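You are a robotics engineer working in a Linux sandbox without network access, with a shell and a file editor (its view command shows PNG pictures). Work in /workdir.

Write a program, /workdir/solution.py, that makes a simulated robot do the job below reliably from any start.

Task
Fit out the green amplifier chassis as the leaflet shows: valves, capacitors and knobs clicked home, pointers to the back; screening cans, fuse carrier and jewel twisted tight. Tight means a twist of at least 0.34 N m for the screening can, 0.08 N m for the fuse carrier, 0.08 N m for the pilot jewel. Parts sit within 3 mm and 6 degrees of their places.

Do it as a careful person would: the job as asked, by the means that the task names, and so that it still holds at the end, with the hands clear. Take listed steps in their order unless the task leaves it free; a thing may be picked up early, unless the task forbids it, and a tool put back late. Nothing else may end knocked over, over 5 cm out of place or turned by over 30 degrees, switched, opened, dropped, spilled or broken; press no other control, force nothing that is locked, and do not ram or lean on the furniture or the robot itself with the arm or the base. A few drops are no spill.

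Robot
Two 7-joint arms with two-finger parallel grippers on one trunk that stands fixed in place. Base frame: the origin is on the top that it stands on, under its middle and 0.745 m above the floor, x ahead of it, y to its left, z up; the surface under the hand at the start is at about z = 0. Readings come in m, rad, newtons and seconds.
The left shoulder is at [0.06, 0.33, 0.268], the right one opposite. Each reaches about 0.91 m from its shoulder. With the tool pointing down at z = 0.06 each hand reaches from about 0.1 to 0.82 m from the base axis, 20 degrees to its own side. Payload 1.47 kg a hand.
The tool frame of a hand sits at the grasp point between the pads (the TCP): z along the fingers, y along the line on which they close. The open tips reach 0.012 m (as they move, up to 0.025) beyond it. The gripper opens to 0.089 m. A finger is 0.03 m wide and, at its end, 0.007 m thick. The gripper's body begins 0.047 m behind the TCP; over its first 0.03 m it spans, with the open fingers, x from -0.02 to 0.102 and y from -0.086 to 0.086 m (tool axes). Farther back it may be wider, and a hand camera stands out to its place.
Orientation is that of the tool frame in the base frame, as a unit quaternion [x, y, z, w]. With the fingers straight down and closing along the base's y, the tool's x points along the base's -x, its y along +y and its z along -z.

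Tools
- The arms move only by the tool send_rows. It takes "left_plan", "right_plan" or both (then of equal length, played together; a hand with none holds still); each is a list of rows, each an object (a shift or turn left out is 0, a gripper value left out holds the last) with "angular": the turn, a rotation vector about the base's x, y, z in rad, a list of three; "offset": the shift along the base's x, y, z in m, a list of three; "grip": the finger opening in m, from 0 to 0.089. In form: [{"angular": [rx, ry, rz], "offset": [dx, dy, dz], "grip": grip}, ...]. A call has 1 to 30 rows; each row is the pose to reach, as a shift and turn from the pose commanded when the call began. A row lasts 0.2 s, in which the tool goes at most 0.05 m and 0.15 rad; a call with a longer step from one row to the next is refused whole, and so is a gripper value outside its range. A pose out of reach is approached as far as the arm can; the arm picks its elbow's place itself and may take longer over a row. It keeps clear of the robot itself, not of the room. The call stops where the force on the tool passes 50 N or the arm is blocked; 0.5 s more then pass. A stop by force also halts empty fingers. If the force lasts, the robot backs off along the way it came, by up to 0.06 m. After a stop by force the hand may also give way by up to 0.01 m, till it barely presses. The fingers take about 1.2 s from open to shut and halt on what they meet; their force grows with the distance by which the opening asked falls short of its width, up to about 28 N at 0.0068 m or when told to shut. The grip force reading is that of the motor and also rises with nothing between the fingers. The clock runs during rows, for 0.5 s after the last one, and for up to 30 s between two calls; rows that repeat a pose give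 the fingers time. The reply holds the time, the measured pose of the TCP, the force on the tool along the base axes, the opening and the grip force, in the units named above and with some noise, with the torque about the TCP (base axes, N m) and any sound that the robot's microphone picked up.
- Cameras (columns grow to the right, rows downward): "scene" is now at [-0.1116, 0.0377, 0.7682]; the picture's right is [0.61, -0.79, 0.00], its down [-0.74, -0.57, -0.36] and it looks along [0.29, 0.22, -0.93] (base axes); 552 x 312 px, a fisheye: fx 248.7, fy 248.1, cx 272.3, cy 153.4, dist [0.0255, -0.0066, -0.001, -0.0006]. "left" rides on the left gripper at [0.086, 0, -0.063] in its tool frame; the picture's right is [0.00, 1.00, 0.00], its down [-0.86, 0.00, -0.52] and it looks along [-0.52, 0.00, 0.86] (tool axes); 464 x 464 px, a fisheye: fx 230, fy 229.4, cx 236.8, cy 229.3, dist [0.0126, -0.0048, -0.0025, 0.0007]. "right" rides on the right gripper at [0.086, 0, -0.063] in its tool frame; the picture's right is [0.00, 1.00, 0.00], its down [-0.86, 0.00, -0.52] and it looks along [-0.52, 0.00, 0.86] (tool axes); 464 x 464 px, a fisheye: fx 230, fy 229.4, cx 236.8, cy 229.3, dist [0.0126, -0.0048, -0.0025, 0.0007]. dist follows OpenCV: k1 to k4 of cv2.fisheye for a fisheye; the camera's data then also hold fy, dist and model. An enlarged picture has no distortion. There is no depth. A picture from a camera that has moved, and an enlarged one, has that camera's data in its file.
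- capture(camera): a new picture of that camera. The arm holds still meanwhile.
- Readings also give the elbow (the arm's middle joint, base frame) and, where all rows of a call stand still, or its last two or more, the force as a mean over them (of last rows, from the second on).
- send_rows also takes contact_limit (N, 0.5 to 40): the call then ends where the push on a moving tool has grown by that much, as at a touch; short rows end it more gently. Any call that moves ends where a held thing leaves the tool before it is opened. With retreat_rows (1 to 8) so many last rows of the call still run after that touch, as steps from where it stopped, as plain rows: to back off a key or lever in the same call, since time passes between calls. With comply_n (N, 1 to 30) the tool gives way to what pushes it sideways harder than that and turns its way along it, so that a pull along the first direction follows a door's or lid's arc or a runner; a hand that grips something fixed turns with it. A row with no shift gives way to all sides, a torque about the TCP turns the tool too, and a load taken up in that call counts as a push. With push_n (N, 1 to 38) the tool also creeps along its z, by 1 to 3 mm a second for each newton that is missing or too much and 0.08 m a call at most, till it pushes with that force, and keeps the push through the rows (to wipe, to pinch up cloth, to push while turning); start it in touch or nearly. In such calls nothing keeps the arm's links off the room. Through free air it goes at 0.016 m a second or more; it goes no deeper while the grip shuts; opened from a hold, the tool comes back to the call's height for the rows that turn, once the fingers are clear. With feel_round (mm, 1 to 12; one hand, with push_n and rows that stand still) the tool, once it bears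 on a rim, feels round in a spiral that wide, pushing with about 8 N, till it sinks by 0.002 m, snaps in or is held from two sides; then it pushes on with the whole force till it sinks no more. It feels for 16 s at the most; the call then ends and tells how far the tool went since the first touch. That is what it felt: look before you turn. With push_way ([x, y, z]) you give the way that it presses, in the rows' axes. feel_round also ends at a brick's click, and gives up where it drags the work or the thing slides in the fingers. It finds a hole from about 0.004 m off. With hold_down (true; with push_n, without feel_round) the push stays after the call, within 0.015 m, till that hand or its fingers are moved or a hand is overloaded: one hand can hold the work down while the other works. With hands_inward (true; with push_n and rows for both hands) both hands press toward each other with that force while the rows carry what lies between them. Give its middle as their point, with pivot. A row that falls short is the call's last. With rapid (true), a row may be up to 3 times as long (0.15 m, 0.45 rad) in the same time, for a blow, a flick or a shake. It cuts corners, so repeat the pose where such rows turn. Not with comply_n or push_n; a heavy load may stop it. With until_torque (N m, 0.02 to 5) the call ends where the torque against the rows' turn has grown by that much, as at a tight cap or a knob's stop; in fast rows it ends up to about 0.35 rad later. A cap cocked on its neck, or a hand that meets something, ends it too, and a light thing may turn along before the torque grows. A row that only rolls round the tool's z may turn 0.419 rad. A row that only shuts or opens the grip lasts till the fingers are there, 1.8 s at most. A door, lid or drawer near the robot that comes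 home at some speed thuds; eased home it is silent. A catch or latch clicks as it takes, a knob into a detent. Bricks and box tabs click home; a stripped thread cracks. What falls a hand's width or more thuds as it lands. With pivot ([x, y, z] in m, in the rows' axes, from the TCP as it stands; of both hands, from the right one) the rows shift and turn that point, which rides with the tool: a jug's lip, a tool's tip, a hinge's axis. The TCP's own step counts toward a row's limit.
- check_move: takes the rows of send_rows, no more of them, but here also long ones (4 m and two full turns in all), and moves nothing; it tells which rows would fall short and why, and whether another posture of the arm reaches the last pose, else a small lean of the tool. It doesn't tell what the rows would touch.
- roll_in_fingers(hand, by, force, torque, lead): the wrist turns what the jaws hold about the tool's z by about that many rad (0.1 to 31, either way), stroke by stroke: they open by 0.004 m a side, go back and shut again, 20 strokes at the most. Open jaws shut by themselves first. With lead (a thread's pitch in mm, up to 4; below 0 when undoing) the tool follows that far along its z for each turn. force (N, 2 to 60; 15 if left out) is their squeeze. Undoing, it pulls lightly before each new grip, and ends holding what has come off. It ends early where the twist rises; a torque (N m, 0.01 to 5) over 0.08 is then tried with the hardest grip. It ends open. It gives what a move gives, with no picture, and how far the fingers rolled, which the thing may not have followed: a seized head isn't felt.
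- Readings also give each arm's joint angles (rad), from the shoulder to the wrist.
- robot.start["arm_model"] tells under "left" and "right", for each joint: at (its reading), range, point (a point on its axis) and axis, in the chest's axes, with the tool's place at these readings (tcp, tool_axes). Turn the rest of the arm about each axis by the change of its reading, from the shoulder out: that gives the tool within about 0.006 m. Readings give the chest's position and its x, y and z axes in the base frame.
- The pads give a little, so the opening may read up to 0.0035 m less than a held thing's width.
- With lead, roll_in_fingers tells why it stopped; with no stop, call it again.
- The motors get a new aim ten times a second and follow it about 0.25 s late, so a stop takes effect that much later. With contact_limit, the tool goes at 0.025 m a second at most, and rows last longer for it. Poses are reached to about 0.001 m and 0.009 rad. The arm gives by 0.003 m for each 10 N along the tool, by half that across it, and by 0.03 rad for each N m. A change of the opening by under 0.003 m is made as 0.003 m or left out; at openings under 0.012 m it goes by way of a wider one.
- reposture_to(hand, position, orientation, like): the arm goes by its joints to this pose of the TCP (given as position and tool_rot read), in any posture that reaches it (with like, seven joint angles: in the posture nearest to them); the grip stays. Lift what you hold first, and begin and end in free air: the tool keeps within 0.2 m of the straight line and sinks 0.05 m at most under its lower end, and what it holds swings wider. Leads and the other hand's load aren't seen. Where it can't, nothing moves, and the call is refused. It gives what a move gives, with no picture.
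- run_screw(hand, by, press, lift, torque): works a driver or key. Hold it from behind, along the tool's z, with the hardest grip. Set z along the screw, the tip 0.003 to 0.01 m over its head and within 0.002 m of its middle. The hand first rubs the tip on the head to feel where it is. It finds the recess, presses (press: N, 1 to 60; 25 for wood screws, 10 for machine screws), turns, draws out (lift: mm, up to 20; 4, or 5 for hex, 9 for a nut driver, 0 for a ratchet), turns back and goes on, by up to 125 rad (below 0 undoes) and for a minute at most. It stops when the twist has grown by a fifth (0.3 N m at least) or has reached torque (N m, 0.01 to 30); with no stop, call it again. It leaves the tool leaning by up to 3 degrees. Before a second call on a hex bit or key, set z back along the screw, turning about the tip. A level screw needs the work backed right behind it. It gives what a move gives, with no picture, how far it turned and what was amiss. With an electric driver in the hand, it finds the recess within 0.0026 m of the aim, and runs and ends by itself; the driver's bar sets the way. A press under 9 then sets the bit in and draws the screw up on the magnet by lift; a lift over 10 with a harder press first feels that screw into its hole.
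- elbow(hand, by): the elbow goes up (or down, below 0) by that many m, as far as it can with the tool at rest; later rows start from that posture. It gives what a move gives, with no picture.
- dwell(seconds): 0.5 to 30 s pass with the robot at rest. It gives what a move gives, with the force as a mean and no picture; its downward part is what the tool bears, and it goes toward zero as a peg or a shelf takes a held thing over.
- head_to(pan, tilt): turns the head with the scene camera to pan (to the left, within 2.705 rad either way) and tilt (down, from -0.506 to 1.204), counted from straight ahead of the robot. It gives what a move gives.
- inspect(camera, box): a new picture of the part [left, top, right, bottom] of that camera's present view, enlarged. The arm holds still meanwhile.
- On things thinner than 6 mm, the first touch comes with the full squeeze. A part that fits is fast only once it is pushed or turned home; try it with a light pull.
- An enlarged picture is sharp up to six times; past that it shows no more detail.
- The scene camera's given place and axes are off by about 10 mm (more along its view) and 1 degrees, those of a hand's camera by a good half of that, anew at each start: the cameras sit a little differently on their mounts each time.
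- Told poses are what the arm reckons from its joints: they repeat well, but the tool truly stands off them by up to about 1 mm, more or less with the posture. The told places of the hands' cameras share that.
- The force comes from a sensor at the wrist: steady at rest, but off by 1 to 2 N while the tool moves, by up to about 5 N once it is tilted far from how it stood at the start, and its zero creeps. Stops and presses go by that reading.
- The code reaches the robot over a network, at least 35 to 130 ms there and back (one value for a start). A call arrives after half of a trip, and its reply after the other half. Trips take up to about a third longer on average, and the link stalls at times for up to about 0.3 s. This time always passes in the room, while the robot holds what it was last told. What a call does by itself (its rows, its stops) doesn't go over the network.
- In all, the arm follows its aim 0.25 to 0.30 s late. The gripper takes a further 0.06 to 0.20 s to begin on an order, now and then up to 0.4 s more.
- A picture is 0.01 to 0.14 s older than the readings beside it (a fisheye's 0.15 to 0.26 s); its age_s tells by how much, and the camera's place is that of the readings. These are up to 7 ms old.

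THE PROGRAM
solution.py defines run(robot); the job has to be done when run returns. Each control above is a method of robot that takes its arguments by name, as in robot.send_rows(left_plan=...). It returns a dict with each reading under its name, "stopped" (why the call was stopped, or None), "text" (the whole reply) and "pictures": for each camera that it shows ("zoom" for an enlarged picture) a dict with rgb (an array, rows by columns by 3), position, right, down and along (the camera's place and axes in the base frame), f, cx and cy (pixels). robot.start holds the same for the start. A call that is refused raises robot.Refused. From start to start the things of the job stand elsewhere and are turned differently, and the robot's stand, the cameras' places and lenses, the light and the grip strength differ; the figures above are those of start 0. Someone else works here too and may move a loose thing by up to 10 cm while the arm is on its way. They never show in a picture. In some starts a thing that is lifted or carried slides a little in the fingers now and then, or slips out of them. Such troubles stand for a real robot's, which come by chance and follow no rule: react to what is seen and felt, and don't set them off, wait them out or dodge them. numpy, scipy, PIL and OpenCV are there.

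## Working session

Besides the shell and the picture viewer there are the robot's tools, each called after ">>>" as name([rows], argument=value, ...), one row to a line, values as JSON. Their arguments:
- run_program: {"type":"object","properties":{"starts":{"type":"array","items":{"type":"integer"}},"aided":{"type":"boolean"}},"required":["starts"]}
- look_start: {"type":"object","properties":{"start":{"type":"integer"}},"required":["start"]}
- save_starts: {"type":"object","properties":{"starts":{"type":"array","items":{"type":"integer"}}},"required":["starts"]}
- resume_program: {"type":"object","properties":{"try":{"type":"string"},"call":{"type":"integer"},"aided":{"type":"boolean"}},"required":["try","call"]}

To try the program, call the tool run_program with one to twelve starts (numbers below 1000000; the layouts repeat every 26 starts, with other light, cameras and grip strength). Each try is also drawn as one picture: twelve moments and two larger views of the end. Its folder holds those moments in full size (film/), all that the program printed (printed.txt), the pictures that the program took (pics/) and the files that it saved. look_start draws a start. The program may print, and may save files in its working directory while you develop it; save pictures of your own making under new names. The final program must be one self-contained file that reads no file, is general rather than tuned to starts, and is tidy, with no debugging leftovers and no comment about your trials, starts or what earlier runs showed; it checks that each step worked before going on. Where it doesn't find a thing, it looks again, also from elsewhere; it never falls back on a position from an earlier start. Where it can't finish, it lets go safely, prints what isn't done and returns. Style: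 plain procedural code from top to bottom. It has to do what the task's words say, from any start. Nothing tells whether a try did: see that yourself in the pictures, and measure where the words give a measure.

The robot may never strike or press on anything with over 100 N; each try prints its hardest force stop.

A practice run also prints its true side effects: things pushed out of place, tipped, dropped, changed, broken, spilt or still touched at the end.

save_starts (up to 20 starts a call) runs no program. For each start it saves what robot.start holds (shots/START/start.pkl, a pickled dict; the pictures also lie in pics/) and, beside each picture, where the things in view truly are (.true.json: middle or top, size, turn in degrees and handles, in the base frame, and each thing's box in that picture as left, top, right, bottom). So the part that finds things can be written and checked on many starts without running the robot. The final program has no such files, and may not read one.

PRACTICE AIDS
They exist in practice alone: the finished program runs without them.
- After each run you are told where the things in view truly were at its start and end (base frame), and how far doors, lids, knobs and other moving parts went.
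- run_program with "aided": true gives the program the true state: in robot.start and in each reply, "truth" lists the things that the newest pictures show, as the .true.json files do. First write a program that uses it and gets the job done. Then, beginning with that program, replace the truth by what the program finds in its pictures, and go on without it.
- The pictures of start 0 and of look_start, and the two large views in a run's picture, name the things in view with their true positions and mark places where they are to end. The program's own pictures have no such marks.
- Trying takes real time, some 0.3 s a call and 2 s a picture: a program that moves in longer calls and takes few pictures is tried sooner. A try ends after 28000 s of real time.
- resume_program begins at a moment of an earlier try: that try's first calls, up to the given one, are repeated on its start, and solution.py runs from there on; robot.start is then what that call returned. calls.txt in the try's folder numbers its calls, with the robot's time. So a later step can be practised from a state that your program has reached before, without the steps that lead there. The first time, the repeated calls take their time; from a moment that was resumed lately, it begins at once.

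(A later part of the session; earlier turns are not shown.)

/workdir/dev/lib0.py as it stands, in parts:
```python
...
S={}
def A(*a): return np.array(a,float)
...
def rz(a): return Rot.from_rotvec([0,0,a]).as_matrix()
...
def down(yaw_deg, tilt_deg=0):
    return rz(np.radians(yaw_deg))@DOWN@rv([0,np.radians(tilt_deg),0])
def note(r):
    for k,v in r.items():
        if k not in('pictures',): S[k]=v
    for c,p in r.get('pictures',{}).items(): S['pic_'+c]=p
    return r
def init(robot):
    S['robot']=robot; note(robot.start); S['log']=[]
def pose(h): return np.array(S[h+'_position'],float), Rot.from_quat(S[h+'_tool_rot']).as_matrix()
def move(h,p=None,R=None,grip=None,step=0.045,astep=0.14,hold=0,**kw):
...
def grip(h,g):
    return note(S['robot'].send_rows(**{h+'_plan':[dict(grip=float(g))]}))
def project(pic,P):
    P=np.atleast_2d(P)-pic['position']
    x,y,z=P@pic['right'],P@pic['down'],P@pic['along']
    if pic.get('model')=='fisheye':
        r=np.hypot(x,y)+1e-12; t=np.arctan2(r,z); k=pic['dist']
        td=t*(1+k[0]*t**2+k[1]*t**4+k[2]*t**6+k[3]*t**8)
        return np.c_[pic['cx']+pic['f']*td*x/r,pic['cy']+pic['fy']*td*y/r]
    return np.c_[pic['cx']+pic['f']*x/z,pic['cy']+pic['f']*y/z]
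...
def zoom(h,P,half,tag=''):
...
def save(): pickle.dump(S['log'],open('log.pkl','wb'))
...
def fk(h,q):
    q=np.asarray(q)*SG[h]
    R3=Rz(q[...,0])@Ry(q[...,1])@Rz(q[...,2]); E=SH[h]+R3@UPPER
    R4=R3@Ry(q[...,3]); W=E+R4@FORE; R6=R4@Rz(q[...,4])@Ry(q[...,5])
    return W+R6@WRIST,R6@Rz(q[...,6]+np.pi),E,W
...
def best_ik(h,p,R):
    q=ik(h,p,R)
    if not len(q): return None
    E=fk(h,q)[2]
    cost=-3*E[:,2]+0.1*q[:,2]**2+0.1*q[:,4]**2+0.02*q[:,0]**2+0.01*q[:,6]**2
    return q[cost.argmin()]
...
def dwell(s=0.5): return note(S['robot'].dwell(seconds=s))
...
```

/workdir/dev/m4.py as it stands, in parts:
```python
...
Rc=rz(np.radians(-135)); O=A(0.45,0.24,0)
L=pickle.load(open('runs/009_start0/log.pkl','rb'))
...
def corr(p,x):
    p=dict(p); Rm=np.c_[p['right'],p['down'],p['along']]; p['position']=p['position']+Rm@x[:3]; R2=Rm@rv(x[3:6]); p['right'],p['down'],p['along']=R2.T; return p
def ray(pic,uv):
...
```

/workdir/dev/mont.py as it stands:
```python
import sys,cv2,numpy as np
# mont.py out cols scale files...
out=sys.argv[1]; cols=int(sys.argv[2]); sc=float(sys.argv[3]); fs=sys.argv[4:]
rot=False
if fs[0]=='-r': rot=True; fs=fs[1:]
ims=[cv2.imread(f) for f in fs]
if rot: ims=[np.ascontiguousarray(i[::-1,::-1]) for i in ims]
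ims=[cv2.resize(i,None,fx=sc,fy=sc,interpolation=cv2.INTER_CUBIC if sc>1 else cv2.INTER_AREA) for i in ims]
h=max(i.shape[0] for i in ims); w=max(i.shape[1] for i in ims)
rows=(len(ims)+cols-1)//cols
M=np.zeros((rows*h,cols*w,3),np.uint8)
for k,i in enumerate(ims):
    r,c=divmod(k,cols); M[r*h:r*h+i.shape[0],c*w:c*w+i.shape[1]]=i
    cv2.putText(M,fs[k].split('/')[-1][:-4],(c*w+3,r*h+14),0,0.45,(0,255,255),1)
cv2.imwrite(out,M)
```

View /workdir/dev/v.png

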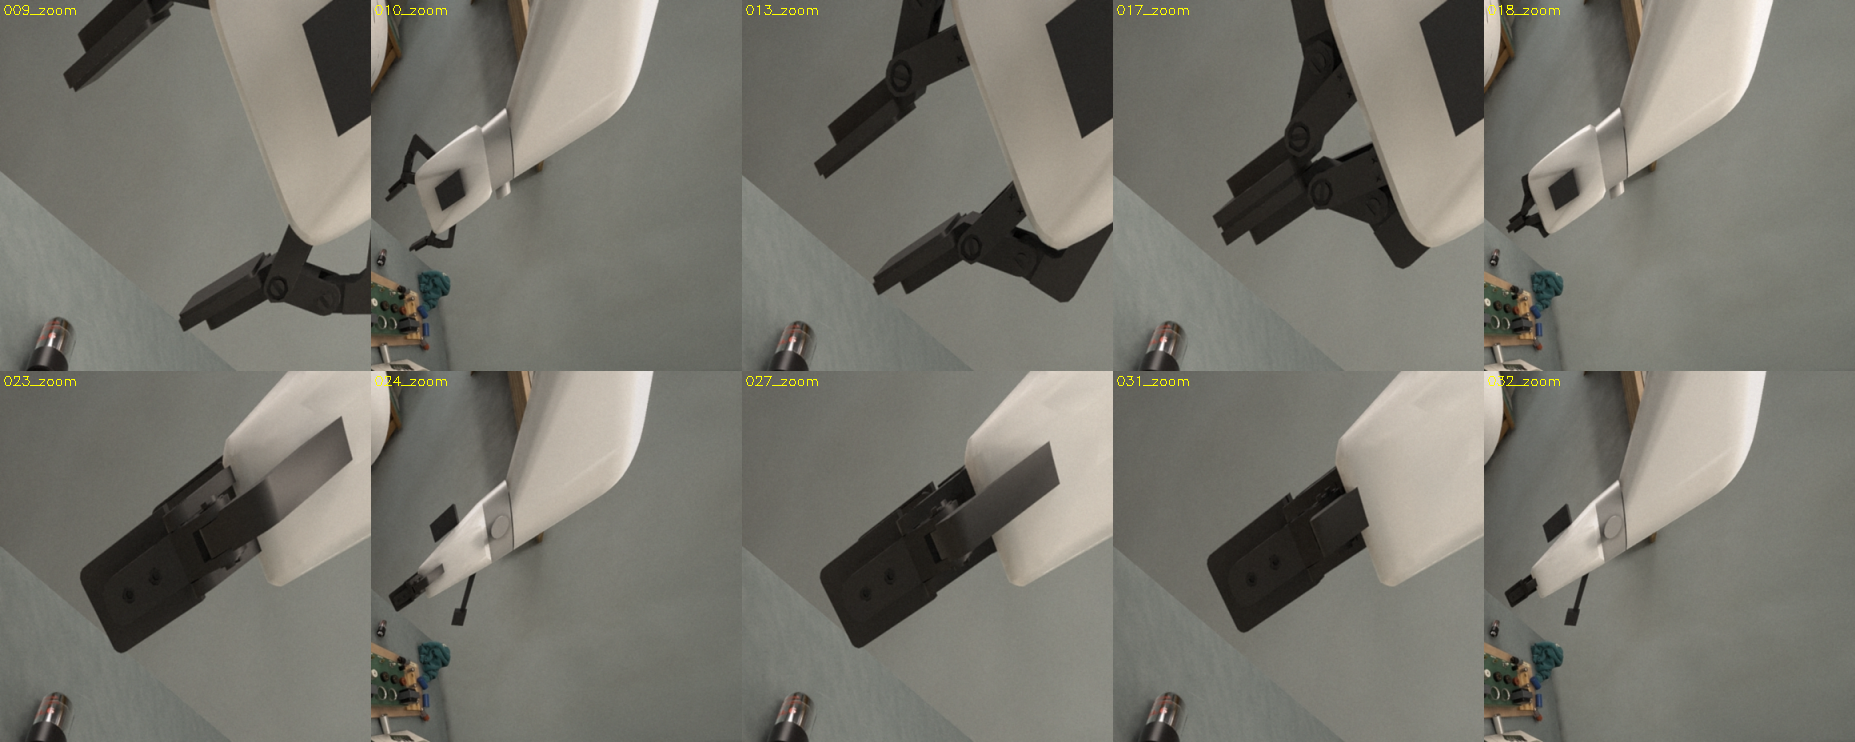

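```bash
cd /workdir; cat >> dev/m4.py <<'E'
def plane(pic,P0,ex,ey,xr,yr,res,tick=0.02):
    xs=np.arange(xr[0],xr[1],res); ys=np.arange(yr[1],yr[0],-res); X,Y=np.meshgrid(xs,ys)
    pics=pic if isinstance(pic,list) else [pic]; im=None
    for pic in pics:
        P=P0+X.reshape(-1,1)*ex+Y.reshape(-1,1)*ey
        u=project(pic,P).astype(np.float32); u[(P-pic['position'])@pic['along']<0]=-9
        a=cv2.remap(pic['rgb'],u[:,0].reshape(X.shape),u[:,1].reshape(X.shape),cv2.INTER_CUBIC)[:,:,::-1].copy()
        if im is None: im=a
        else: m=im.sum(2)==0; im[m]=a[m]
    for x in np.arange(np.ceil(xr[0]/tick-1e-6)*tick,xr[1],tick):
        c=int((x-xr[0])/res); cv2.putText(im,'%d'%round(x*1000),(c+2,12),0,0.36,(0,255,255))
        for y in np.arange(np.ceil(yr[0]/tick-1e-6)*tick,yr[1],tick):
            r=int((yr[1]-y)/res); cv2.circle(im,(c,r),1,(0,255,255),-1)
            if x<xr[0]+tick-1e-6: cv2.putText(im,'%d'%round(y*1000),(2,r-2),0,0.36,(0,255,255))
    return im
E
cat > dev/m5.py <<'E'
import sys; sys.path.insert(0,'dev')
from m4 import *
ims=[]
for i,j,ax in [(0,1,1),(2,2,1),(5,6,0),(8,9,0)]:
    p,R=L[i]['other']
    a=plane([L[i],L[j]],p,R[:,ax],-R[:,2],(-0.12,0.12),(-0.04,0.28),0.0005)
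    ims.append(cv2.convertScaleAbs(a,alpha=1.5))
cv2.imwrite('dev/v.png',np.hstack(ims))
E
python3 dev/m5.py
```

```text
(no output)
```

View /workdir/dev/v.png

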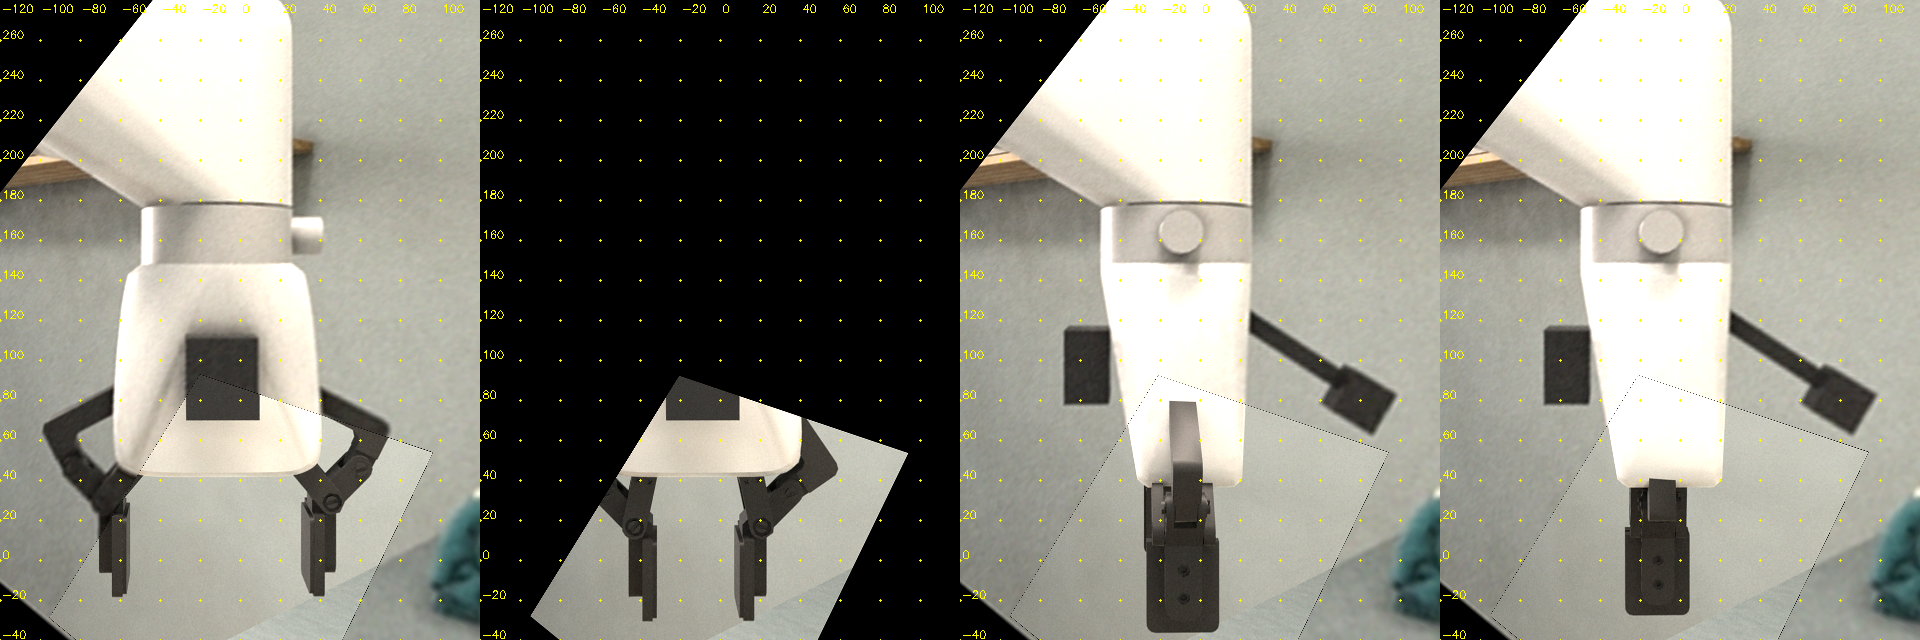

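```bash
cd /workdir; cat > dev/m6.py <<'E'
import sys; sys.path.insert(0,'dev')
from m4 import *
from scipy.optimize import minimize
from scipy.ndimage import map_coordinates
cal=pickle.load(open('dev/cal5.pkl','rb'))
LL=[corr(p,cal) for p in pickle.load(open('runs/007_start5/log.pkl','rb'))]
Z=[p for p in LL if not p.get('model')]
for p in Z: p['b']=cv2.GaussianBlur(p['rgb'].astype(np.float32),(0,0),0.8)
def samp(p,P):
    u=project(p,P)
    if (u<2).any() or (u>461).any(): return None
    return np.stack([map_coordinates(p['b'][:,:,c],[u[:,1],u[:,0]],order=1) for c in range(3)],1)
an=np.linspace(0,2*np.pi,48,endpoint=False); cs=np.c_[np.cos(an),np.sin(an),0*an]
def score(x,d=0.0003):
    s=0;n=0
    for p in Z:
        a=samp(p,O+(x[:3]+cs*(x[3]-d))@Rc.T); b=samp(p,O+(x[:3]+cs*(x[3]+d))@Rc.T)
        if a is None or b is None: continue
        s+=np.sqrt(np.linalg.norm(a-b,axis=1)).mean(); n+=1
    return s/max(n,1)
def fit(name,x,y,zs,r):
    best=max(([x+dx,y+dy,z,r] for dx in (-2,-1,0,1,2) for dy in (-2,-1,0,1,2) for z in zs),key=lambda v:score(A(*v)/1000,0.0006))
    f=minimize(lambda v:-score(v/1000),A(*best),method='Nelder-Mead',options=dict(initial_simplex=A(*best)+np.vstack([np.zeros(4),np.eye(4)*0.6]),xatol=0.02,fatol=1e-4))
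    print(name,f.x.round(1),round(-f.fun,2))
if __name__=='__main__':
    for x in (-25,25,74,122): fit('shaft',x,-65,range(72,86,2),2.6)
    for x in (-47,10): fit('ring out',x,50,range(76,90,2),21.5); 
    fit('fuse hole',-138,-65,range(76,92,2),4.7); fit('fuse out',-138,-65,range(76,92,2),9.5)
    fit('bulb top',-83,-65,range(76,92,2),3); 
    fit('oct',-25,-11,[76],16.5); fit('oct hole',-135,-11,[76],3.9); fit('nov',30,-11,[76],11.5); fit('nov flange',30,-11,range(60,68),15.5)
    ims=[plane([Z[i] for i in (15,16,17,0,1,2)]+[LL[20]],O+A(0,0,z),Rc[:,0],Rc[:,1],(-0.19,0.19),(-0.11,0.1),0.0004) for z in (0.062,)]
    ims.append(plane([Z[i] for i in (12,13,14)]+[LL[16]],O+Rc[:,1]*-0.065,Rc[:,0],Rc[:,2],(-0.19,0.19),(0.03,0.12),0.0004,0.01))
    cv2.imwrite('dev/v.png',np.vstack(ims))
E
python3 dev/m6.py
```

```text
shaft [-25.8 -65.2  76.7   2.4] 8.41
shaft [ 22.9 -65.3  76.7   2.5] 9.65
shaft [ 70.6 -65.1  77.3   2.2] 9.44
shaft [118.7 -65.3  77.5   2.2] 8.61
ring out [-44.8  49.8  80.6  21.3] 11.41
ring out [10.8 49.3 78.3 21.6] 11.25
fuse hole [-138.8  -64.6   81.     4.5] 5.76
fuse out [-138.8  -64.6   82.5    9.5] 5.65
bulb top [-82.7 -65.5  79.8   3. ] 7.62
oct [-25.5 -10.5  76.3  16.4] 4.68
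oct hole [-135.6  -10.5   76.5    3.8] 6.79
nov [ 30.  -11.1  75.6  11.5] 8.21
nov flange [ 29.7 -11.   62.8  15.9] 9.16
```

View /workdir/dev/v.png

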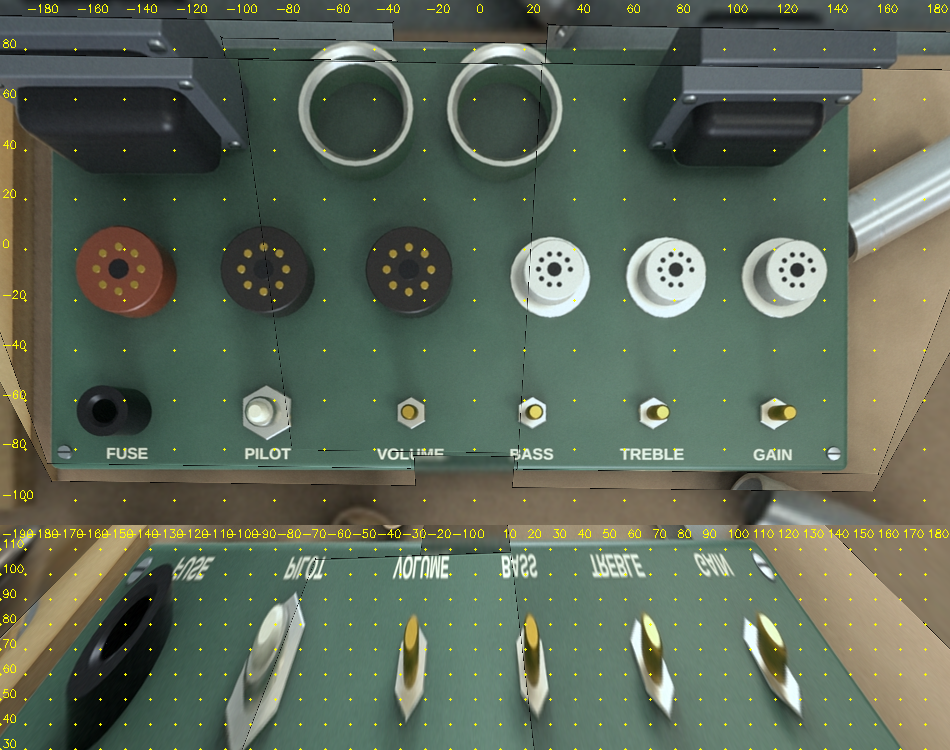

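```bash
cd /workdir; cat > dev/x0.py <<'E'
Rc=rz(np.radians(-135)); O=A(0.4546,0.2488,0)
def CH(x,y,z): return O+Rc@A(x,y,z)/1000
def extra(r):
    base=('clock','left_','right_','chest','head','left j','right j')
    return ' | '.join(l for l in r['text'].split('\n') if not l.startswith(base))
def sh(h,tag,r=None):
    p,R=pose(h)
    print('%-8s t=%.1f'%(tag,S['clock']),(Rc.T@(p-O)*1000).round(1),'F',S[h+'_ft_force'],'T',S[h+'_torque'],'gap',S[h+'_finger_gap'],'gf',S[h+'_grasp_force'],extra(r) if r else '')
def rows(h,rr,**k): return note(S['robot'].send_rows(**{h+'_plan':rr},**k))
def go(h,p,R,g=None):
    """move along my own joint path"""
    q0=np.array(S[h+'_joint angles']); q1=best_ik(h,p,R); p0,R0=pose(h)
    P,RR,_,_=fk(h,q0+np.linspace(0,1,200)[:,None]*(q1-q0)); P[:,2]=np.maximum(P[:,2],min(p0[2],p[2]))
    pts=[]; lp,lR=p0,R0
    for i in range(1,200):
        if np.linalg.norm(P[i]-lp)>0.04 or Rot.from_matrix(RR[i]@lR.T).magnitude()>0.115 or i==199: pts.append((P[i],RR[i])); lp,lR=P[i],RR[i]
    while pts:
        p0,R0=pose(h); ch,pts=pts[:22],pts[22:]
        r=rows(h,[dict(offset=(a-p0).tolist(),angular=Rot.from_matrix(b@R0.T).as_rotvec().tolist(),**({} if g is None else dict(grip=g))) for a,b in ch])
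        if r['stopped']: print('GO STOP',r['stopped']); return
def truth(name,near):
    tt=[t for t in S['truth'] if name in t['name']]
    return min(tt,key=lambda t:np.linalg.norm(A(*t['centre'])[:2]-np.asarray(near)[:2]))
def tell(name,near):
    t=truth(name,near); print('   truth',t['name'],(Rc.T@(A(*t['centre'])-O)*1000).round(1),'yaw',t['yaw'],'tilt',t['tilt'],t['foot_top_z'])
def up(h,dz,**k): return move(h,pose(h)[0]+A(0,0,dz),**k)
def push(h,n,nrows=8,**k): return rows(h,[dict()]*nrows,push_n=n,**k)
E
cat > dev/e5.py <<'E'
def run(robot):
    init(robot); h='left'
    move('right',A(0.22,-0.3,0.3))
    # knob
    K=A(0.29,-0.001,0); R=down(27+90)
    go(h,K+A(0,0,0.12),R,0.04); dwell(); zoom(h,K+A(0,0,0.03),0.022,'knob')
    move(h,K+A(0,0,0.012+0.008+0.0245),R); r=grip(h,0); sh(h,'grip',r); up(h,0.1); dwell(); zoom(h,pose(h)[0]-A(0,0,0.022),0.022,'held'); tell('knob',K); sh(h,'held')
    T=CH(128,-62,0); R=down(-45)
    go(h,T+A(0,0,0.15),R); move(h,T+A(0,0,0.077+0.0325+0.005),R); dwell(); sh(h,'over'); zoom(h,T+A(0,0,0.08),0.025,'over'); tell('knob',T)
    r=up(h,-0.02,contact_limit=4); sh(h,'touch',r)
    for n in (6,12,20,30):
        r=push(h,n); sh(h,'push%d'%n,r)
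    zoom(h,T+A(0,0,0.08),0.025,'in'); tell('knob',T)
    r=up(h,0.003,contact_limit=3); sh(h,'pull',r)
    grip(h,0.035); up(h,0.06); dwell(); zoom(h,T+A(0,0,0.08),0.025,'done'); tell('knob',T)
    # small valve
    V=CH(-225,-5,0); R=down(-45)
    go(h,V+A(0,0,0.17),R,0.04); move(h,V+A(0,0,0.077),R); r=grip(h,0); sh(h,'grip',r); up(h,0.11); dwell(); zoom(h,pose(h)[0]-A(0,0,0.04),0.03,'held'); tell('small',V)
    T=CH(131,-8,0)
    go(h,T+A(0,0,0.19),R); move(h,T+A(0,0,0.076+0.056+0.004),R); dwell(); sh(h,'over'); zoom(h,T+A(0,0,0.08),0.025,'over'); tell('small',T)
    r=up(h,-0.02,contact_limit=4); sh(h,'touch',r)
    for n in (6,12,20,30):
        r=push(h,n); sh(h,'push%d'%n,r)
    zoom(h,T+A(0,0,0.08),0.025,'in'); tell('small',T)
    r=up(h,0.003,contact_limit=3); sh(h,'pull',r)
    grip(h,0.035); up(h,0.06); dwell(); zoom(h,T+A(0,0,0.1),0.035,'done'); tell('small',T)
    save()
E
cat dev/lib0.py dev/x0.py dev/e5.py > solution.py; cat > dev/last.sh <<'E'
#!/bin/bash
# montage of the last run's zooms
d=$(ls -dt /workdir/runs/* | head -1); python3 /workdir/dev/mont.py /workdir/dev/v.png ${1:-4} ${2:-0.8} -r $(ls $d/pics/*zoom.png | tail -n ${3:-16})
E
chmod +x dev/last.sh
```

```text
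(no output)
```

>>> run_program(starts=[0], aided=true)

```text
start 0: the program ran to its end; ended at 73 s after 47 calls; force stops 0; side effects: none; picture: runs/010_start0/film.png
truly, at the start (base frame, m): brown-footed valve middle [0.793, 0.419, 0.027], turned 89.0 degrees; black-footed valve middle [0.525, 0.5, 0.028], turned -37.0 degrees; black-footed valve middle [0.367, 0.5, 0.016], turned 17.0 degrees; small glass valve middle [0.66, 0.361, 0.049], turned -135.0 degrees; screening can middle [0.593, 0.18, 0.021], turned 55.0 degrees; small glass valve middle [0.61, 0.411, 0.049], turned -135.0 degrees; screening can middle [0.24, -0.022, 0.027], turned -35.0 degrees; small glass valve middle [0.561, 0.46, 0.049], turned -135.0 degrees; screening can middle [0.072, 0.001, 0.015], turned 24.0 degrees; tall can capacitor middle [0.77, 0.497, 0.029], turned -149.0 degrees; tall can capacitor middle [0.695, 0.557, 0.029], turned -77.0 degrees; pointer knob middle [0.318, -0.102, 0.009], turned -57.0 degrees; pointer knob middle [0.29, -0.001, 0.023], turned 27.0 degrees; pointer knob middle [0.215, -0.072, 0.023], turned 72.0 degrees; pointer knob middle [0.138, 0.198, 0.009], turned 18.0 degrees; fuse carrier middle [0.225, 0.099, 0.024], turned -41.0 degrees
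truly, at the end (base frame, m): brown-footed valve middle [0.793, 0.419, 0.027], turned 89.0 degrees; black-footed valve middle [0.525, 0.5, 0.028], turned -37.0 degrees; black-footed valve middle [0.367, 0.5, 0.016], turned 17.0 degrees; small glass valve middle [0.66, 0.361, 0.049], turned -135.0 degrees; screening can middle [0.593, 0.18, 0.021], turned 55.0 degrees; small glass valve middle [0.359, 0.161, 0.099], turned -136.0 degrees; screening can middle [0.255, -0.031, 0.027], turned -18.0 degrees; small glass valve middle [0.561, 0.46, 0.049], turned -135.0 degrees; screening can middle [0.072, 0.001, 0.015], turned 24.0 degrees; tall can capacitor middle [0.77, 0.497, 0.029], turned -149.0 degrees; tall can capacitor middle [0.696, 0.557, 0.029], turned -77.0 degrees; pointer knob middle [0.318, -0.102, 0.009], turned -57.0 degrees; pointer knob middle [0.289, -0.001, 0.023], turned 26.0 degrees; pointer knob middle [0.215, -0.072, 0.023], turned 72.0 degrees; pointer knob middle [0.138, 0.198, 0.009], turned 18.0 degrees; fuse carrier middle [0.225, 0.099, 0.024], turned -41.0 degrees
9, 0.026]
STOPPED stopped in row 1 (left hand): the force on the tool changed by as much as was asked; the commanded pose now lies on the row's line, as far along as the tool got
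touch    t=32.1 [127.2 -62.3 102.2] F [-0.6, 0.5, 1.4] T [0.01, -0.01, 0.0] gap 0.0 gf 21.9 stopped in row 1 (left hand): the force on the tool changed by as much as was asked; the commanded pose now lies on the row's line, as far along as the tool got
push6    t=34.3 [127.3 -62.1 102.2] F [-1.5, 3.0, 8.1] T [0.05, 0.03, 0.0] gap 0.0 gf 21.9 
push12   t=36.5 [127.2 -62.  102.1] F [-2.8, 3.7, 10.9] T [0.05, 0.06, -0.01] gap 0.0 gf 22.4 
push20   t=38.7 [127.2 -62.  102.1] F [-6.6, 5.1, 19.5] T [0.06, 0.15, 0.01] gap 0.0 gf 22.8 
push30   t=40.9 [127.2 -61.9 102.1] F [-11.5, 6.8, 30.8] T [0.13, 0.27, 0.01] gap 0.0 gf 21.8 
   truth pointer knob [ 259.8 -187.9    9. ] yaw 18.0 tilt 100 [-0.009, 0.026]
pull     t=41.8 [127.2 -61.9 102.1] F [-7.8, 5.5, 22.5] T [0.11, 0.19, 0.0] gap 0.0 gf 22.0 
   truth pointer knob [ 259.8 -187.9    9. ] yaw 18.0 tilt 100 [-0.009, 0.026]
grip     t=51.2 [-224.    -5.2   77.2] F [-0.2, 0.0, -0.1] T [0.0, -0.04, 0.0] gap 0.0208 gf 28.0 
   truth small glass valve [-223.9   -4.1  159. ] yaw -135.0 tilt 0 [0.131, 0.188]
over     t=58.1 [130.6  -7.4 136.2] F [-0.3, 0.2, -0.6] T [-0.02, -0.05, 0.0] gap 0.0208 gf 27.9 
   truth small glass valve [130.4  -6.2 108. ] yaw -135.0 tilt 0 [0.08, 0.136]
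STOPPED stopped in row 1 (left hand): the force on the tool changed by as much as was asked; the commanded pose now lies on the row's line, as far along as the tool got
touch    t=59.2 [129.8  -7.2 134. ] F [-0.1, -0.1, -0.6] T [0.01, -0.01, 0.0] gap 0.0208 gf 27.9 stopped in row 1 (left hand): the force on the tool changed by as much as was asked; the commanded pose now lies on the row's line, as far along as the tool got
push6    t=61.4 [130.   -7.3 132.1] F [-0.3, 2.4, 4.6] T [0.14, -0.03, 0.02] gap 0.0208 gf 28.2 
push12   t=63.6 [130.   -7.1 130.1] F [-3.0, 3.7, 11.6] T [0.19, 0.12, 0.01] gap 0.0208 gf 28.0 
push20   t=65.8 [129.7  -6.5 126.1] F [-6.0, 3.9, 19.8] T [0.13, 0.16, 0.01] gap 0.0208 gf 28.2 heard: snap
push30   t=68.0 [129.5  -4.9 125.5] F [-7.3, 5.5, 28.3] T [0.11, 0.17, 0.01] gap 0.0208 gf 28.0 
   truth small glass valve [129.   -4.8  98. ] yaw -136.0 tilt 5 [0.069, 0.128]
pull     t=68.8 [129.3  -5.  125.5] F [-5.7, 3.1, 21.0] T [0.03, 0.08, 0.01] gap 0.0208 gf 27.6 
   truth small glass valve [129.7  -5.5  99. ] yaw -136.0 tilt 4 [0.07, 0.128]
```

```bash
cd /workdir; dev/last.sh 5 0.8
```

```text
(no output)
```

View /workdir/dev/v.png

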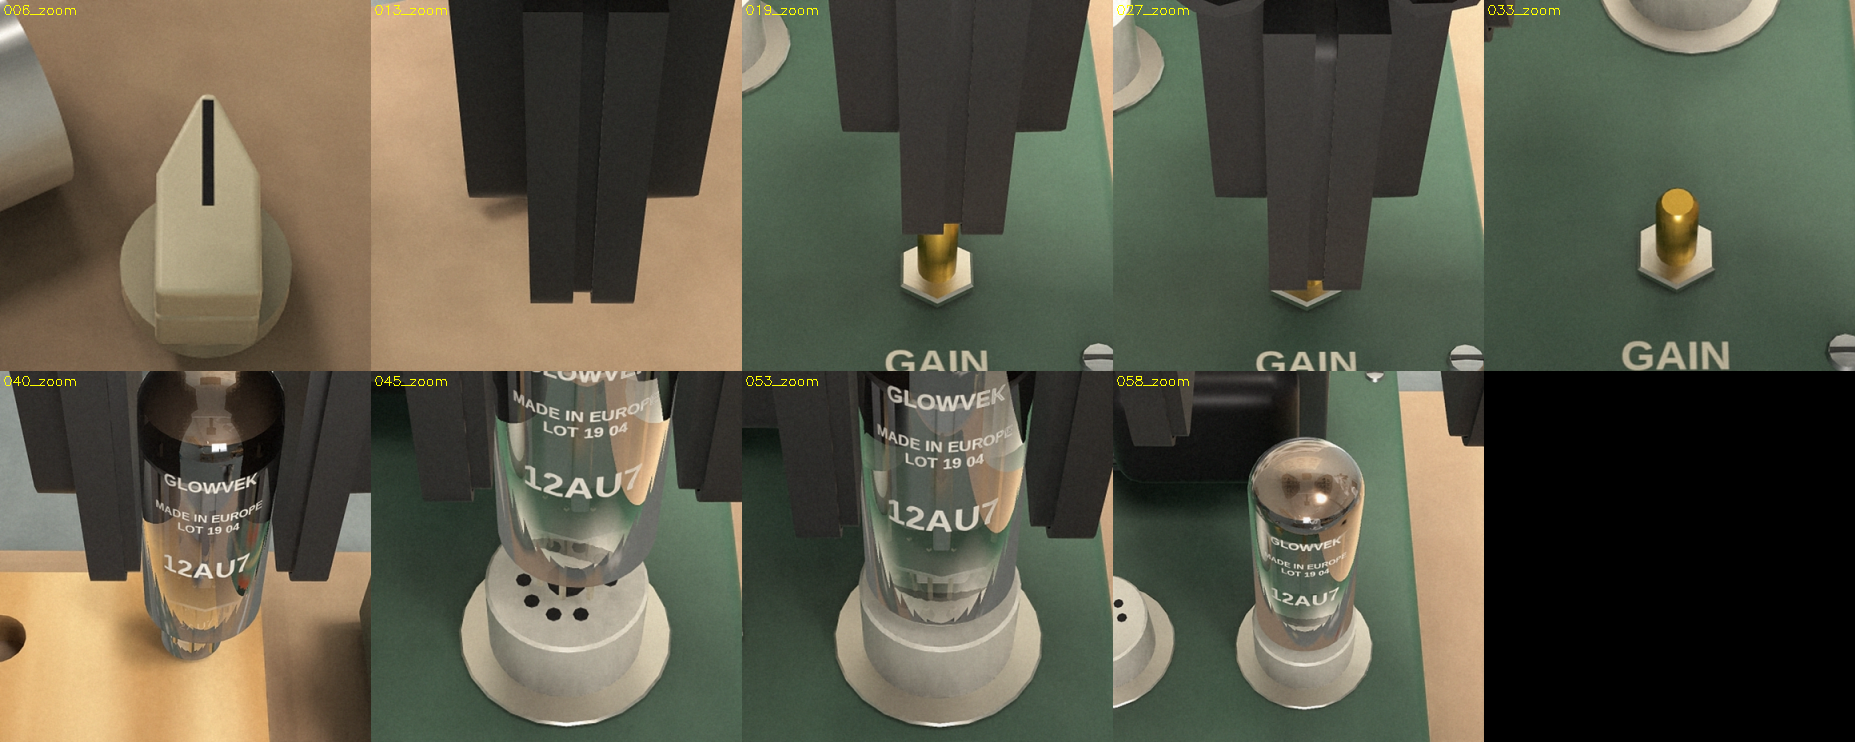

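```bash
cd /workdir; head -8 runs/010_start0/printed.txt | cut -c1-330
```

```text
grip     t=19.2 [294.2  60.2  46.4] F [-1.7, -0.4, 4.7] T [-0.02, -0.02, 0.0] gap 0.022 gf 22.1 
   truth pointer knob [293.7  59.5  23. ] yaw 26.0 tilt 0 [0.012, 0.033]
held     t=21.7 [292.9  59.4 144.5] F [-0.4, -0.1, -0.2] T [0.02, -0.06, 0.0] gap 0.0 gf 22.1 
over     t=30.6 [127.8 -62.2 114.5] F [-0.2, -0.1, -0.6] T [0.02, -0.03, 0.0] gap 0.0 gf 21.9 
   truth pointer knob [ 259.8 -187.9    9. ] yaw 18.0 tilt 100 [-0.009, 0.026]
STOPPED stopped in row 1 (left hand): the force on the tool changed by as much as was asked; the commanded pose now lies on the row's line, as far along as the tool got
touch    t=32.1 [127.2 -62.3 102.2] F [-0.6, 0.5, 1.4] T [0.01, -0.01, 0.0] gap 0.0 gf 21.9 stopped in row 1 (left hand): the force on the tool changed by as much as was asked; the commanded pose now lies on the row's line, as far along as the tool got
push6    t=34.3 [127.3 -62.1 102.2] F [-1.5, 3.0, 8.1] T [0.05, 0.03, 0.0] gap 0.0 gf 21.9 
```

```bash
cd /workdir; cat > dev/e6.py <<'E'
def valve(i,T,off,mode):
    h='left'; V=CH(-225,i,0); R=down(-45)
    go(h,V+A(0,0,0.17),R,0.04); move(h,V+A(0,0,0.077),R); r=grip(h,0); up(h,0.11)
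    T=T+Rc@A(*off,0)/1000
    go(h,T+A(0,0,0.19),R); move(h,T+A(0,0,0.076+0.056+0.003),R); dwell(); sh(h,'over'); zoom(h,T+A(0,0,0.08),0.025,'over'); tell('small',T)
    if mode==0:
        for n in (6,12,20):
            r=push(h,n,comply_n=1); sh(h,'push%d'%n,r)
    elif mode==1:
        r=push(h,20,nrows=4,feel_round=3); sh(h,'feel',r)
    else:
        for k in range(14):
            F=np.array(S[h+'_ft_force']); d=-0.0015*A(0,0,1); d[:2]=np.clip(F[:2]*0.00015,-0.001,0.001)
            r=rows(h,[dict(offset=d.tolist())]*2); sh(h,'s%d'%k,r)
            if 'snap' in r['text'] or S[h+'_ft_force'][2]>25: break
    zoom(h,T+A(0,0,0.08),0.025,'in'); tell('small',T)
    r=grip(h,0.035); sh(h,'open',r); up(h,0.06); dwell(); zoom(h,T+A(0,0,0.1),0.035,'done'); tell('small',T)
def run(robot):
    init(robot); h='left'
    move('right',A(0.22,-0.3,0.3))
    K=A(0.303,0.136,0); R=down(-49+90-180)
    global O
    O=O+A(0.0355,0.0355,0)
    go(h,K+A(0,0,0.12),R,0.04); dwell(); zoom(h,K+A(0,0,0.03),0.022,'knob')
    move(h,K+A(0,0,0.012+0.011+0.025),R); r=grip(h,0); sh(h,'grip',r); up(h,0.1); dwell(); zoom(h,pose(h)[0]-A(0,0,0.022),0.022,'held'); tell('knob',K); sh(h,'held')
    T=CH(128,-62,0); R=down(-225)
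    go(h,T+A(0,0,0.15),R); move(h,T+A(0,0,0.077+0.036+0.003),R); dwell(); sh(h,'over'); zoom(h,T+A(0,0,0.08),0.025,'over'); tell('knob',T)
    for n in (4,8,14,20):
        r=push(h,n,comply_n=1); sh(h,'push%d'%n,r)
    zoom(h,T+A(0,0,0.08),0.025,'in'); tell('knob',T)
    grip(h,0.035); up(h,0.06); dwell(); zoom(h,T+A(0,0,0.08),0.025,'done'); tell('knob',T)
    valve(-5,CH(131,-8,0),(0,0),0)
    valve(-75,CH(85,-8,0),(2,0),1)
    valve(65,CH(39,-8,0),(0,0),2)
    save()
E
cat dev/lib0.py dev/x0.py dev/e6.py > solution.py
```

```text
(no output)
```

>>> run_program(starts=[2], aided=true)

```text
start 2: the program ran to its end; ended at 107 s after 75 calls; force stops 0; side effects: none; picture: runs/011_start2/film.png
truly, at the start (base frame, m): brown-footed valve middle [0.843, 0.646, 0.016], turned -138.0 degrees; black-footed valve middle [0.694, 0.494, 0.06], turned -135.0 degrees; black-footed valve middle [0.412, 0.575, 0.016], turned 159.0 degrees; small glass valve middle [0.695, 0.397, 0.049], turned -135.0 degrees; screening can middle [0.407, 0.052, 0.026], turned -169.0 degrees; small glass valve middle [0.646, 0.446, 0.049], turned -135.0 degrees; screening can middle [0.339, 0.015, 0.027], turned -123.0 degrees; small glass valve middle [0.596, 0.496, 0.049], turned -135.0 degrees; screening can middle [0.181, 0.325, 0.015], turned 94.0 degrees; tall can capacitor middle [0.841, 0.443, 0.026], turned -37.0 degrees; tall can capacitor middle [0.795, 0.513, 0.029], turned 148.0 degrees; pointer knob middle [0.345, -0.067, 0.009], turned -38.0 degrees; pointer knob middle [0.29, -0.032, 0.023], turned 128.0 degrees; pointer knob middle [0.303, 0.136, 0.023], turned -49.0 degrees; pointer knob middle [0.169, 0.142, 0.023], turned -46.0 degrees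; fuse carrier middle [0.192, 0.056, 0.023], turned -52.0 degrees
truly, at the end (base frame, m): brown-footed valve middle [0.843, 0.646, 0.016], turned -138.0 degrees; black-footed valve middle [0.694, 0.494, 0.06], turned -135.0 degrees; black-footed valve middle [0.412, 0.575, 0.016], turned 159.0 degrees; small glass valve middle [0.458, 0.263, 0.098], turned -135.0 degrees; screening can middle [0.407, 0.052, 0.026], turned -169.0 degrees; small glass valve middle [0.393, 0.198, 0.098], turned -135.0 degrees; screening can middle [0.339, 0.015, 0.027], turned -123.0 degrees; small glass valve middle [0.427, 0.232, 0.103], turned -135.0 degrees; screening can middle [0.181, 0.325, 0.015], turned 94.0 degrees; tall can capacitor middle [0.843, 0.444, 0.026], turned -13.0 degrees; tall can capacitor middle [0.795, 0.513, 0.029], turned 148.0 degrees; pointer knob middle [0.345, -0.067, 0.009], turned -38.0 degrees; pointer knob middle [0.29, -0.032, 0.023], turned 128.0 degrees; pointer knob middle [0.339, 0.244, 0.078], turned -105.0 degrees; pointer knob middle [0.169, 0.142, 0.023], turned -46.0 degrees; fuse carrier middle [0.192, 0.055, 0.023], turned -52.0 degrees
] gap 0.0209 gf 27.9 
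push12   t=50.5 [129.8  -8.6 129.9] F [0.2, -0.2, 11.7] T [-0.07, -0.01, -0.01] gap 0.0209 gf 28.1 
push20   t=52.7 [130.   -8.3 125.5] F [1.8, -0.1, 16.4] T [-0.03, -0.06, 0.0] gap 0.0209 gf 27.6 heard: snap
   truth small glass valve [129.7  -7.6  98. ] yaw -135.0 tilt 0 [0.07, 0.126]
open     t=54.4 [130.   -8.3 125.5] F [0.0, 0.2, 0.2] T [-0.03, 0.01, -0.01] gap 0.0346 gf 0.1 
   truth small glass valve [129.7  -7.6  98. ] yaw -135.0 tilt 0 [0.07, 0.126]
over     t=67.7 [ 86.7  -8.3 135.5] F [0.0, 0.3, 0.0] T [-0.04, 0.0, 0.0] gap 0.0209 gf 28.1 
   truth small glass valve [ 86.5  -8.3 107. ] yaw -135.0 tilt 0 [0.079, 0.136]
feel     t=78.2 [ 80.7  -8.3 130.7] F [0.6, -0.1, 0.1] T [0.0, -0.03, 0.01] gap 0.0209 gf 28.0 the left tool went since the first touch: [0.0021, 0.0036, -0.0013] | stopped in row 4 (left hand): it sank and bears again, or is held from two sides; the commanded pose is now the measured one
   truth small glass valve [ 81.6  -7.6 103. ] yaw -135.0 tilt 3 [0.074, 0.132]
open     t=79.4 [ 80.7  -8.3 130.6] F [0.0, 0.1, 0.3] T [0.0, -0.01, 0.0] gap 0.0346 gf 0.0 
   truth small glass valve [ 81.6  -7.6 103. ] yaw -135.0 tilt 3 [0.074, 0.132]
over     t=92.0 [ 39.7  -7.8 134.2] F [0.2, 0.3, -0.1] T [-0.05, 0.04, 0.01] gap 0.0209 gf 28.1 
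   truth small glass valve [ 39.2  -7.6 107. ] yaw -135.0 tilt 0 [0.078, 0.135]
s0       t=93.9 [ 38.5  -7.7 133.7] F [0.2, 3.3, 4.0] T [0.12, 0.04, 0.0] gap 0.0209 gf 27.2 
s1       t=94.9 [ 38.3  -8.1 132.6] F [0.8, 2.0, 3.5] T [0.05, 0.0, 0.0] gap 0.0209 gf 27.7 
s2       t=95.9 [ 38.3  -8.1 132. ] F [0.4, 2.0, 4.9] T [0.02, 0.03, 0.01] gap 0.0209 gf 27.5 
s3       t=97.0 [ 38.3  -8.1 131.7] F [-0.9, 2.0, 7.4] T [0.05, 0.08, 0.0] gap 0.0209 gf 27.8 
s4       t=98.0 [ 38.2  -7.9 131.3] F [-1.9, 2.1, 9.6] T [0.05, 0.15, 0.0] gap 0.0209 gf 28.2 
s5       t=99.0 [ 38.   -8.3 130.4] F [-1.9, 0.7, 10.0] T [-0.02, 0.13, -0.01] gap 0.0209 gf 27.4 
s6       t=100.0 [ 38.2  -7.9 129.7] F [-3.1, 0.7, 12.9] T [-0.02, 0.18, 0.0] gap 0.0209 gf 27.8 
s7       t=101.0 [ 38.3  -8.  129.3] F [-2.4, 1.0, 14.5] T [0.01, 0.16, 0.0] gap 0.0209 gf 27.6 
s8       t=102.0 [ 38.3  -8.1 125.5] F [-0.1, 0.7, 9.9] T [-0.01, 0.06, 0.0] gap 0.0209 gf 27.7 heard: snap
   truth small glass valve [37.8 -7.6 98. ] yaw -135.0 tilt 1 [0.07, 0.127]
open     t=104.5 [ 38.2  -8.1 126.6] F [0.2, 0.2, 0.2] T [-0.01, 0.04, 0.0] gap 0.0346 gf 0.2 
   truth small glass valve [37.8 -7.6 98. ] yaw -135.0 tilt 1 [0.07, 0.127]
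```

```bash
cd /workdir; head -32 $(ls -dt runs/* | head -1)/printed.txt | cut -c1-420
```

```text
grip     t=10.8 [237.2 -27.2  47.9] F [0.0, 0.2, 0.3] T [-0.02, 0.0, 0.01] gap 0.0133 gf 28.4 
   truth pointer knob [237.2 -27.4 123. ] yaw -48.0 tilt 0 [0.113, 0.134]
held     t=13.1 [237.5 -27.2 148.3] F [0.0, 0.1, 0.1] T [-0.01, -0.01, -0.01] gap 0.0133 gf 28.2 
over     t=18.3 [128.3 -62.4 116. ] F [0.0, 0.1, 0.0] T [0.0, 0.01, 0.0] gap 0.0133 gf 27.6 
   truth pointer knob [127.6 -62.1  91. ] yaw -135.0 tilt 0 [0.08, 0.101]
push4    t=20.5 [128.1 -61.9 113.4] F [0.7, -1.1, 4.0] T [-0.04, -0.03, 0.0] gap 0.0133 gf 27.9 
push8    t=22.7 [128.1 -61.9 113.4] F [-0.3, -0.6, 6.6] T [-0.03, 0.01, 0.01] gap 0.0133 gf 28.0 
push14   t=24.9 [128.3 -61.8 113.4] F [-1.4, 0.1, 16.1] T [-0.01, 0.01, 0.02] gap 0.0133 gf 27.7 
push20   t=27.2 [128.4 -61.9 113.4] F [-0.1, 0.2, 20.7] T [-0.01, -0.04, 0.02] gap 0.0133 gf 27.8 
   truth pointer knob [128.3 -61.4  88. ] yaw -135.0 tilt 1 [0.078, 0.099]
   truth pointer knob [135.3 -78.3  78. ] yaw -105.0 tilt 90 [0.063, 0.092]
over     t=46.1 [130.3  -8.1 135. ] F [0.0, 0.1, -0.2] T [0.0, 0.0, 0.0] gap 0.0209 gf 28.1 
   truth small glass valve [130.4  -6.9 107. ] yaw -135.0 tilt 0 [0.079, 0.136]
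push6    t=48.3 [129.6  -8.4 131.9] F [-1.0, 0.2, 5.5] T [-0.02, 0.04, -0.01] gap 0.0209 gf 27.9 
push12   t=50.5 [129.8  -8.6 129.9] F [0.2, -0.2, 11.7] T [-0.07, -0.01, -0.01] gap 0.0209 gf 28.1 
push20   t=52.7 [130.   -8.3 125.5] F [1.8, -0.1, 16.4] T [-0.03, -0.06, 0.0] gap 0.0209 gf 27.6 heard: snap
   truth small glass valve [129.7  -7.6  98. ] yaw -135.0 tilt 0 [0.07, 0.126]
open     t=54.4 [130.   -8.3 125.5] F [0.0, 0.2, 0.2] T [-0.03, 0.01, -0.01] gap 0.0346 gf 0.1 
   truth small glass valve [129.7  -7.6  98. ] yaw -135.0 tilt 0 [0.07, 0.126]
over     t=67.7 [ 86.7  -8.3 135.5] F [0.0, 0.3, 0.0] T [-0.04, 0.0, 0.0] gap 0.0209 gf 28.1 
   truth small glass valve [ 86.5  -8.3 107. ] yaw -135.0 tilt 0 [0.079, 0.136]
feel     t=78.2 [ 80.7  -8.3 130.7] F [0.6, -0.1, 0.1] T [0.0, -0.03, 0.01] gap 0.0209 gf 28.0 the left tool went since the first touch: [0.0021, 0.0036, -0.0013] | stopped in row 4 (left hand): it sank and bears again, or is held from two sides; the commanded pose is now the measured one
   truth small glass valve [ 81.6  -7.6 103. ] yaw -135.0 tilt 3 [0.074, 0.132]
open     t=79.4 [ 80.7  -8.3 130.6] F [0.0, 0.1, 0.3] T [0.0, -0.01, 0.0] gap 0.0346 gf 0.0 
   truth small glass valve [ 81.6  -7.6 103. ] yaw -135.0 tilt 3 [0.074, 0.132]
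over     t=92.0 [ 39.7  -7.8 134.2] F [0.2, 0.3, -0.1] T [-0.05, 0.04, 0.01] gap 0.0209 gf 28.1 
   truth small glass valve [ 39.2  -7.6 107. ] yaw -135.0 tilt 0 [0.078, 0.135]
s0       t=93.9 [ 38.5  -7.7 133.7] F [0.2, 3.3, 4.0] T [0.12, 0.04, 0.0] gap 0.0209 gf 27.2 
s1       t=94.9 [ 38.3  -8.1 132.6] F [0.8, 2.0, 3.5] T [0.05, 0.0, 0.0] gap 0.0209 gf 27.7 
s2       t=95.9 [ 38.3  -8.1 132. ] F [0.4, 2.0, 4.9] T [0.02, 0.03, 0.01] gap 0.0209 gf 27.5 
s3       t=97.0 [ 38.3  -8.1 131.7] F [-0.9, 2.0, 7.4] T [0.05, 0.08, 0.0] gap 0.0209 gf 27.8 
s4       t=98.0 [ 38.2  -7.9 131.3] F [-1.9, 2.1, 9.6] T [0.05, 0.15, 0.0] gap 0.0209 gf 28.2 
```

```bash
cd /workdir; python3 dev/mont.py dev/v.png 5 0.8 -r $(ls runs/011_start2/pics/*zoom.png | head -5)
```

```text
(no output)
```

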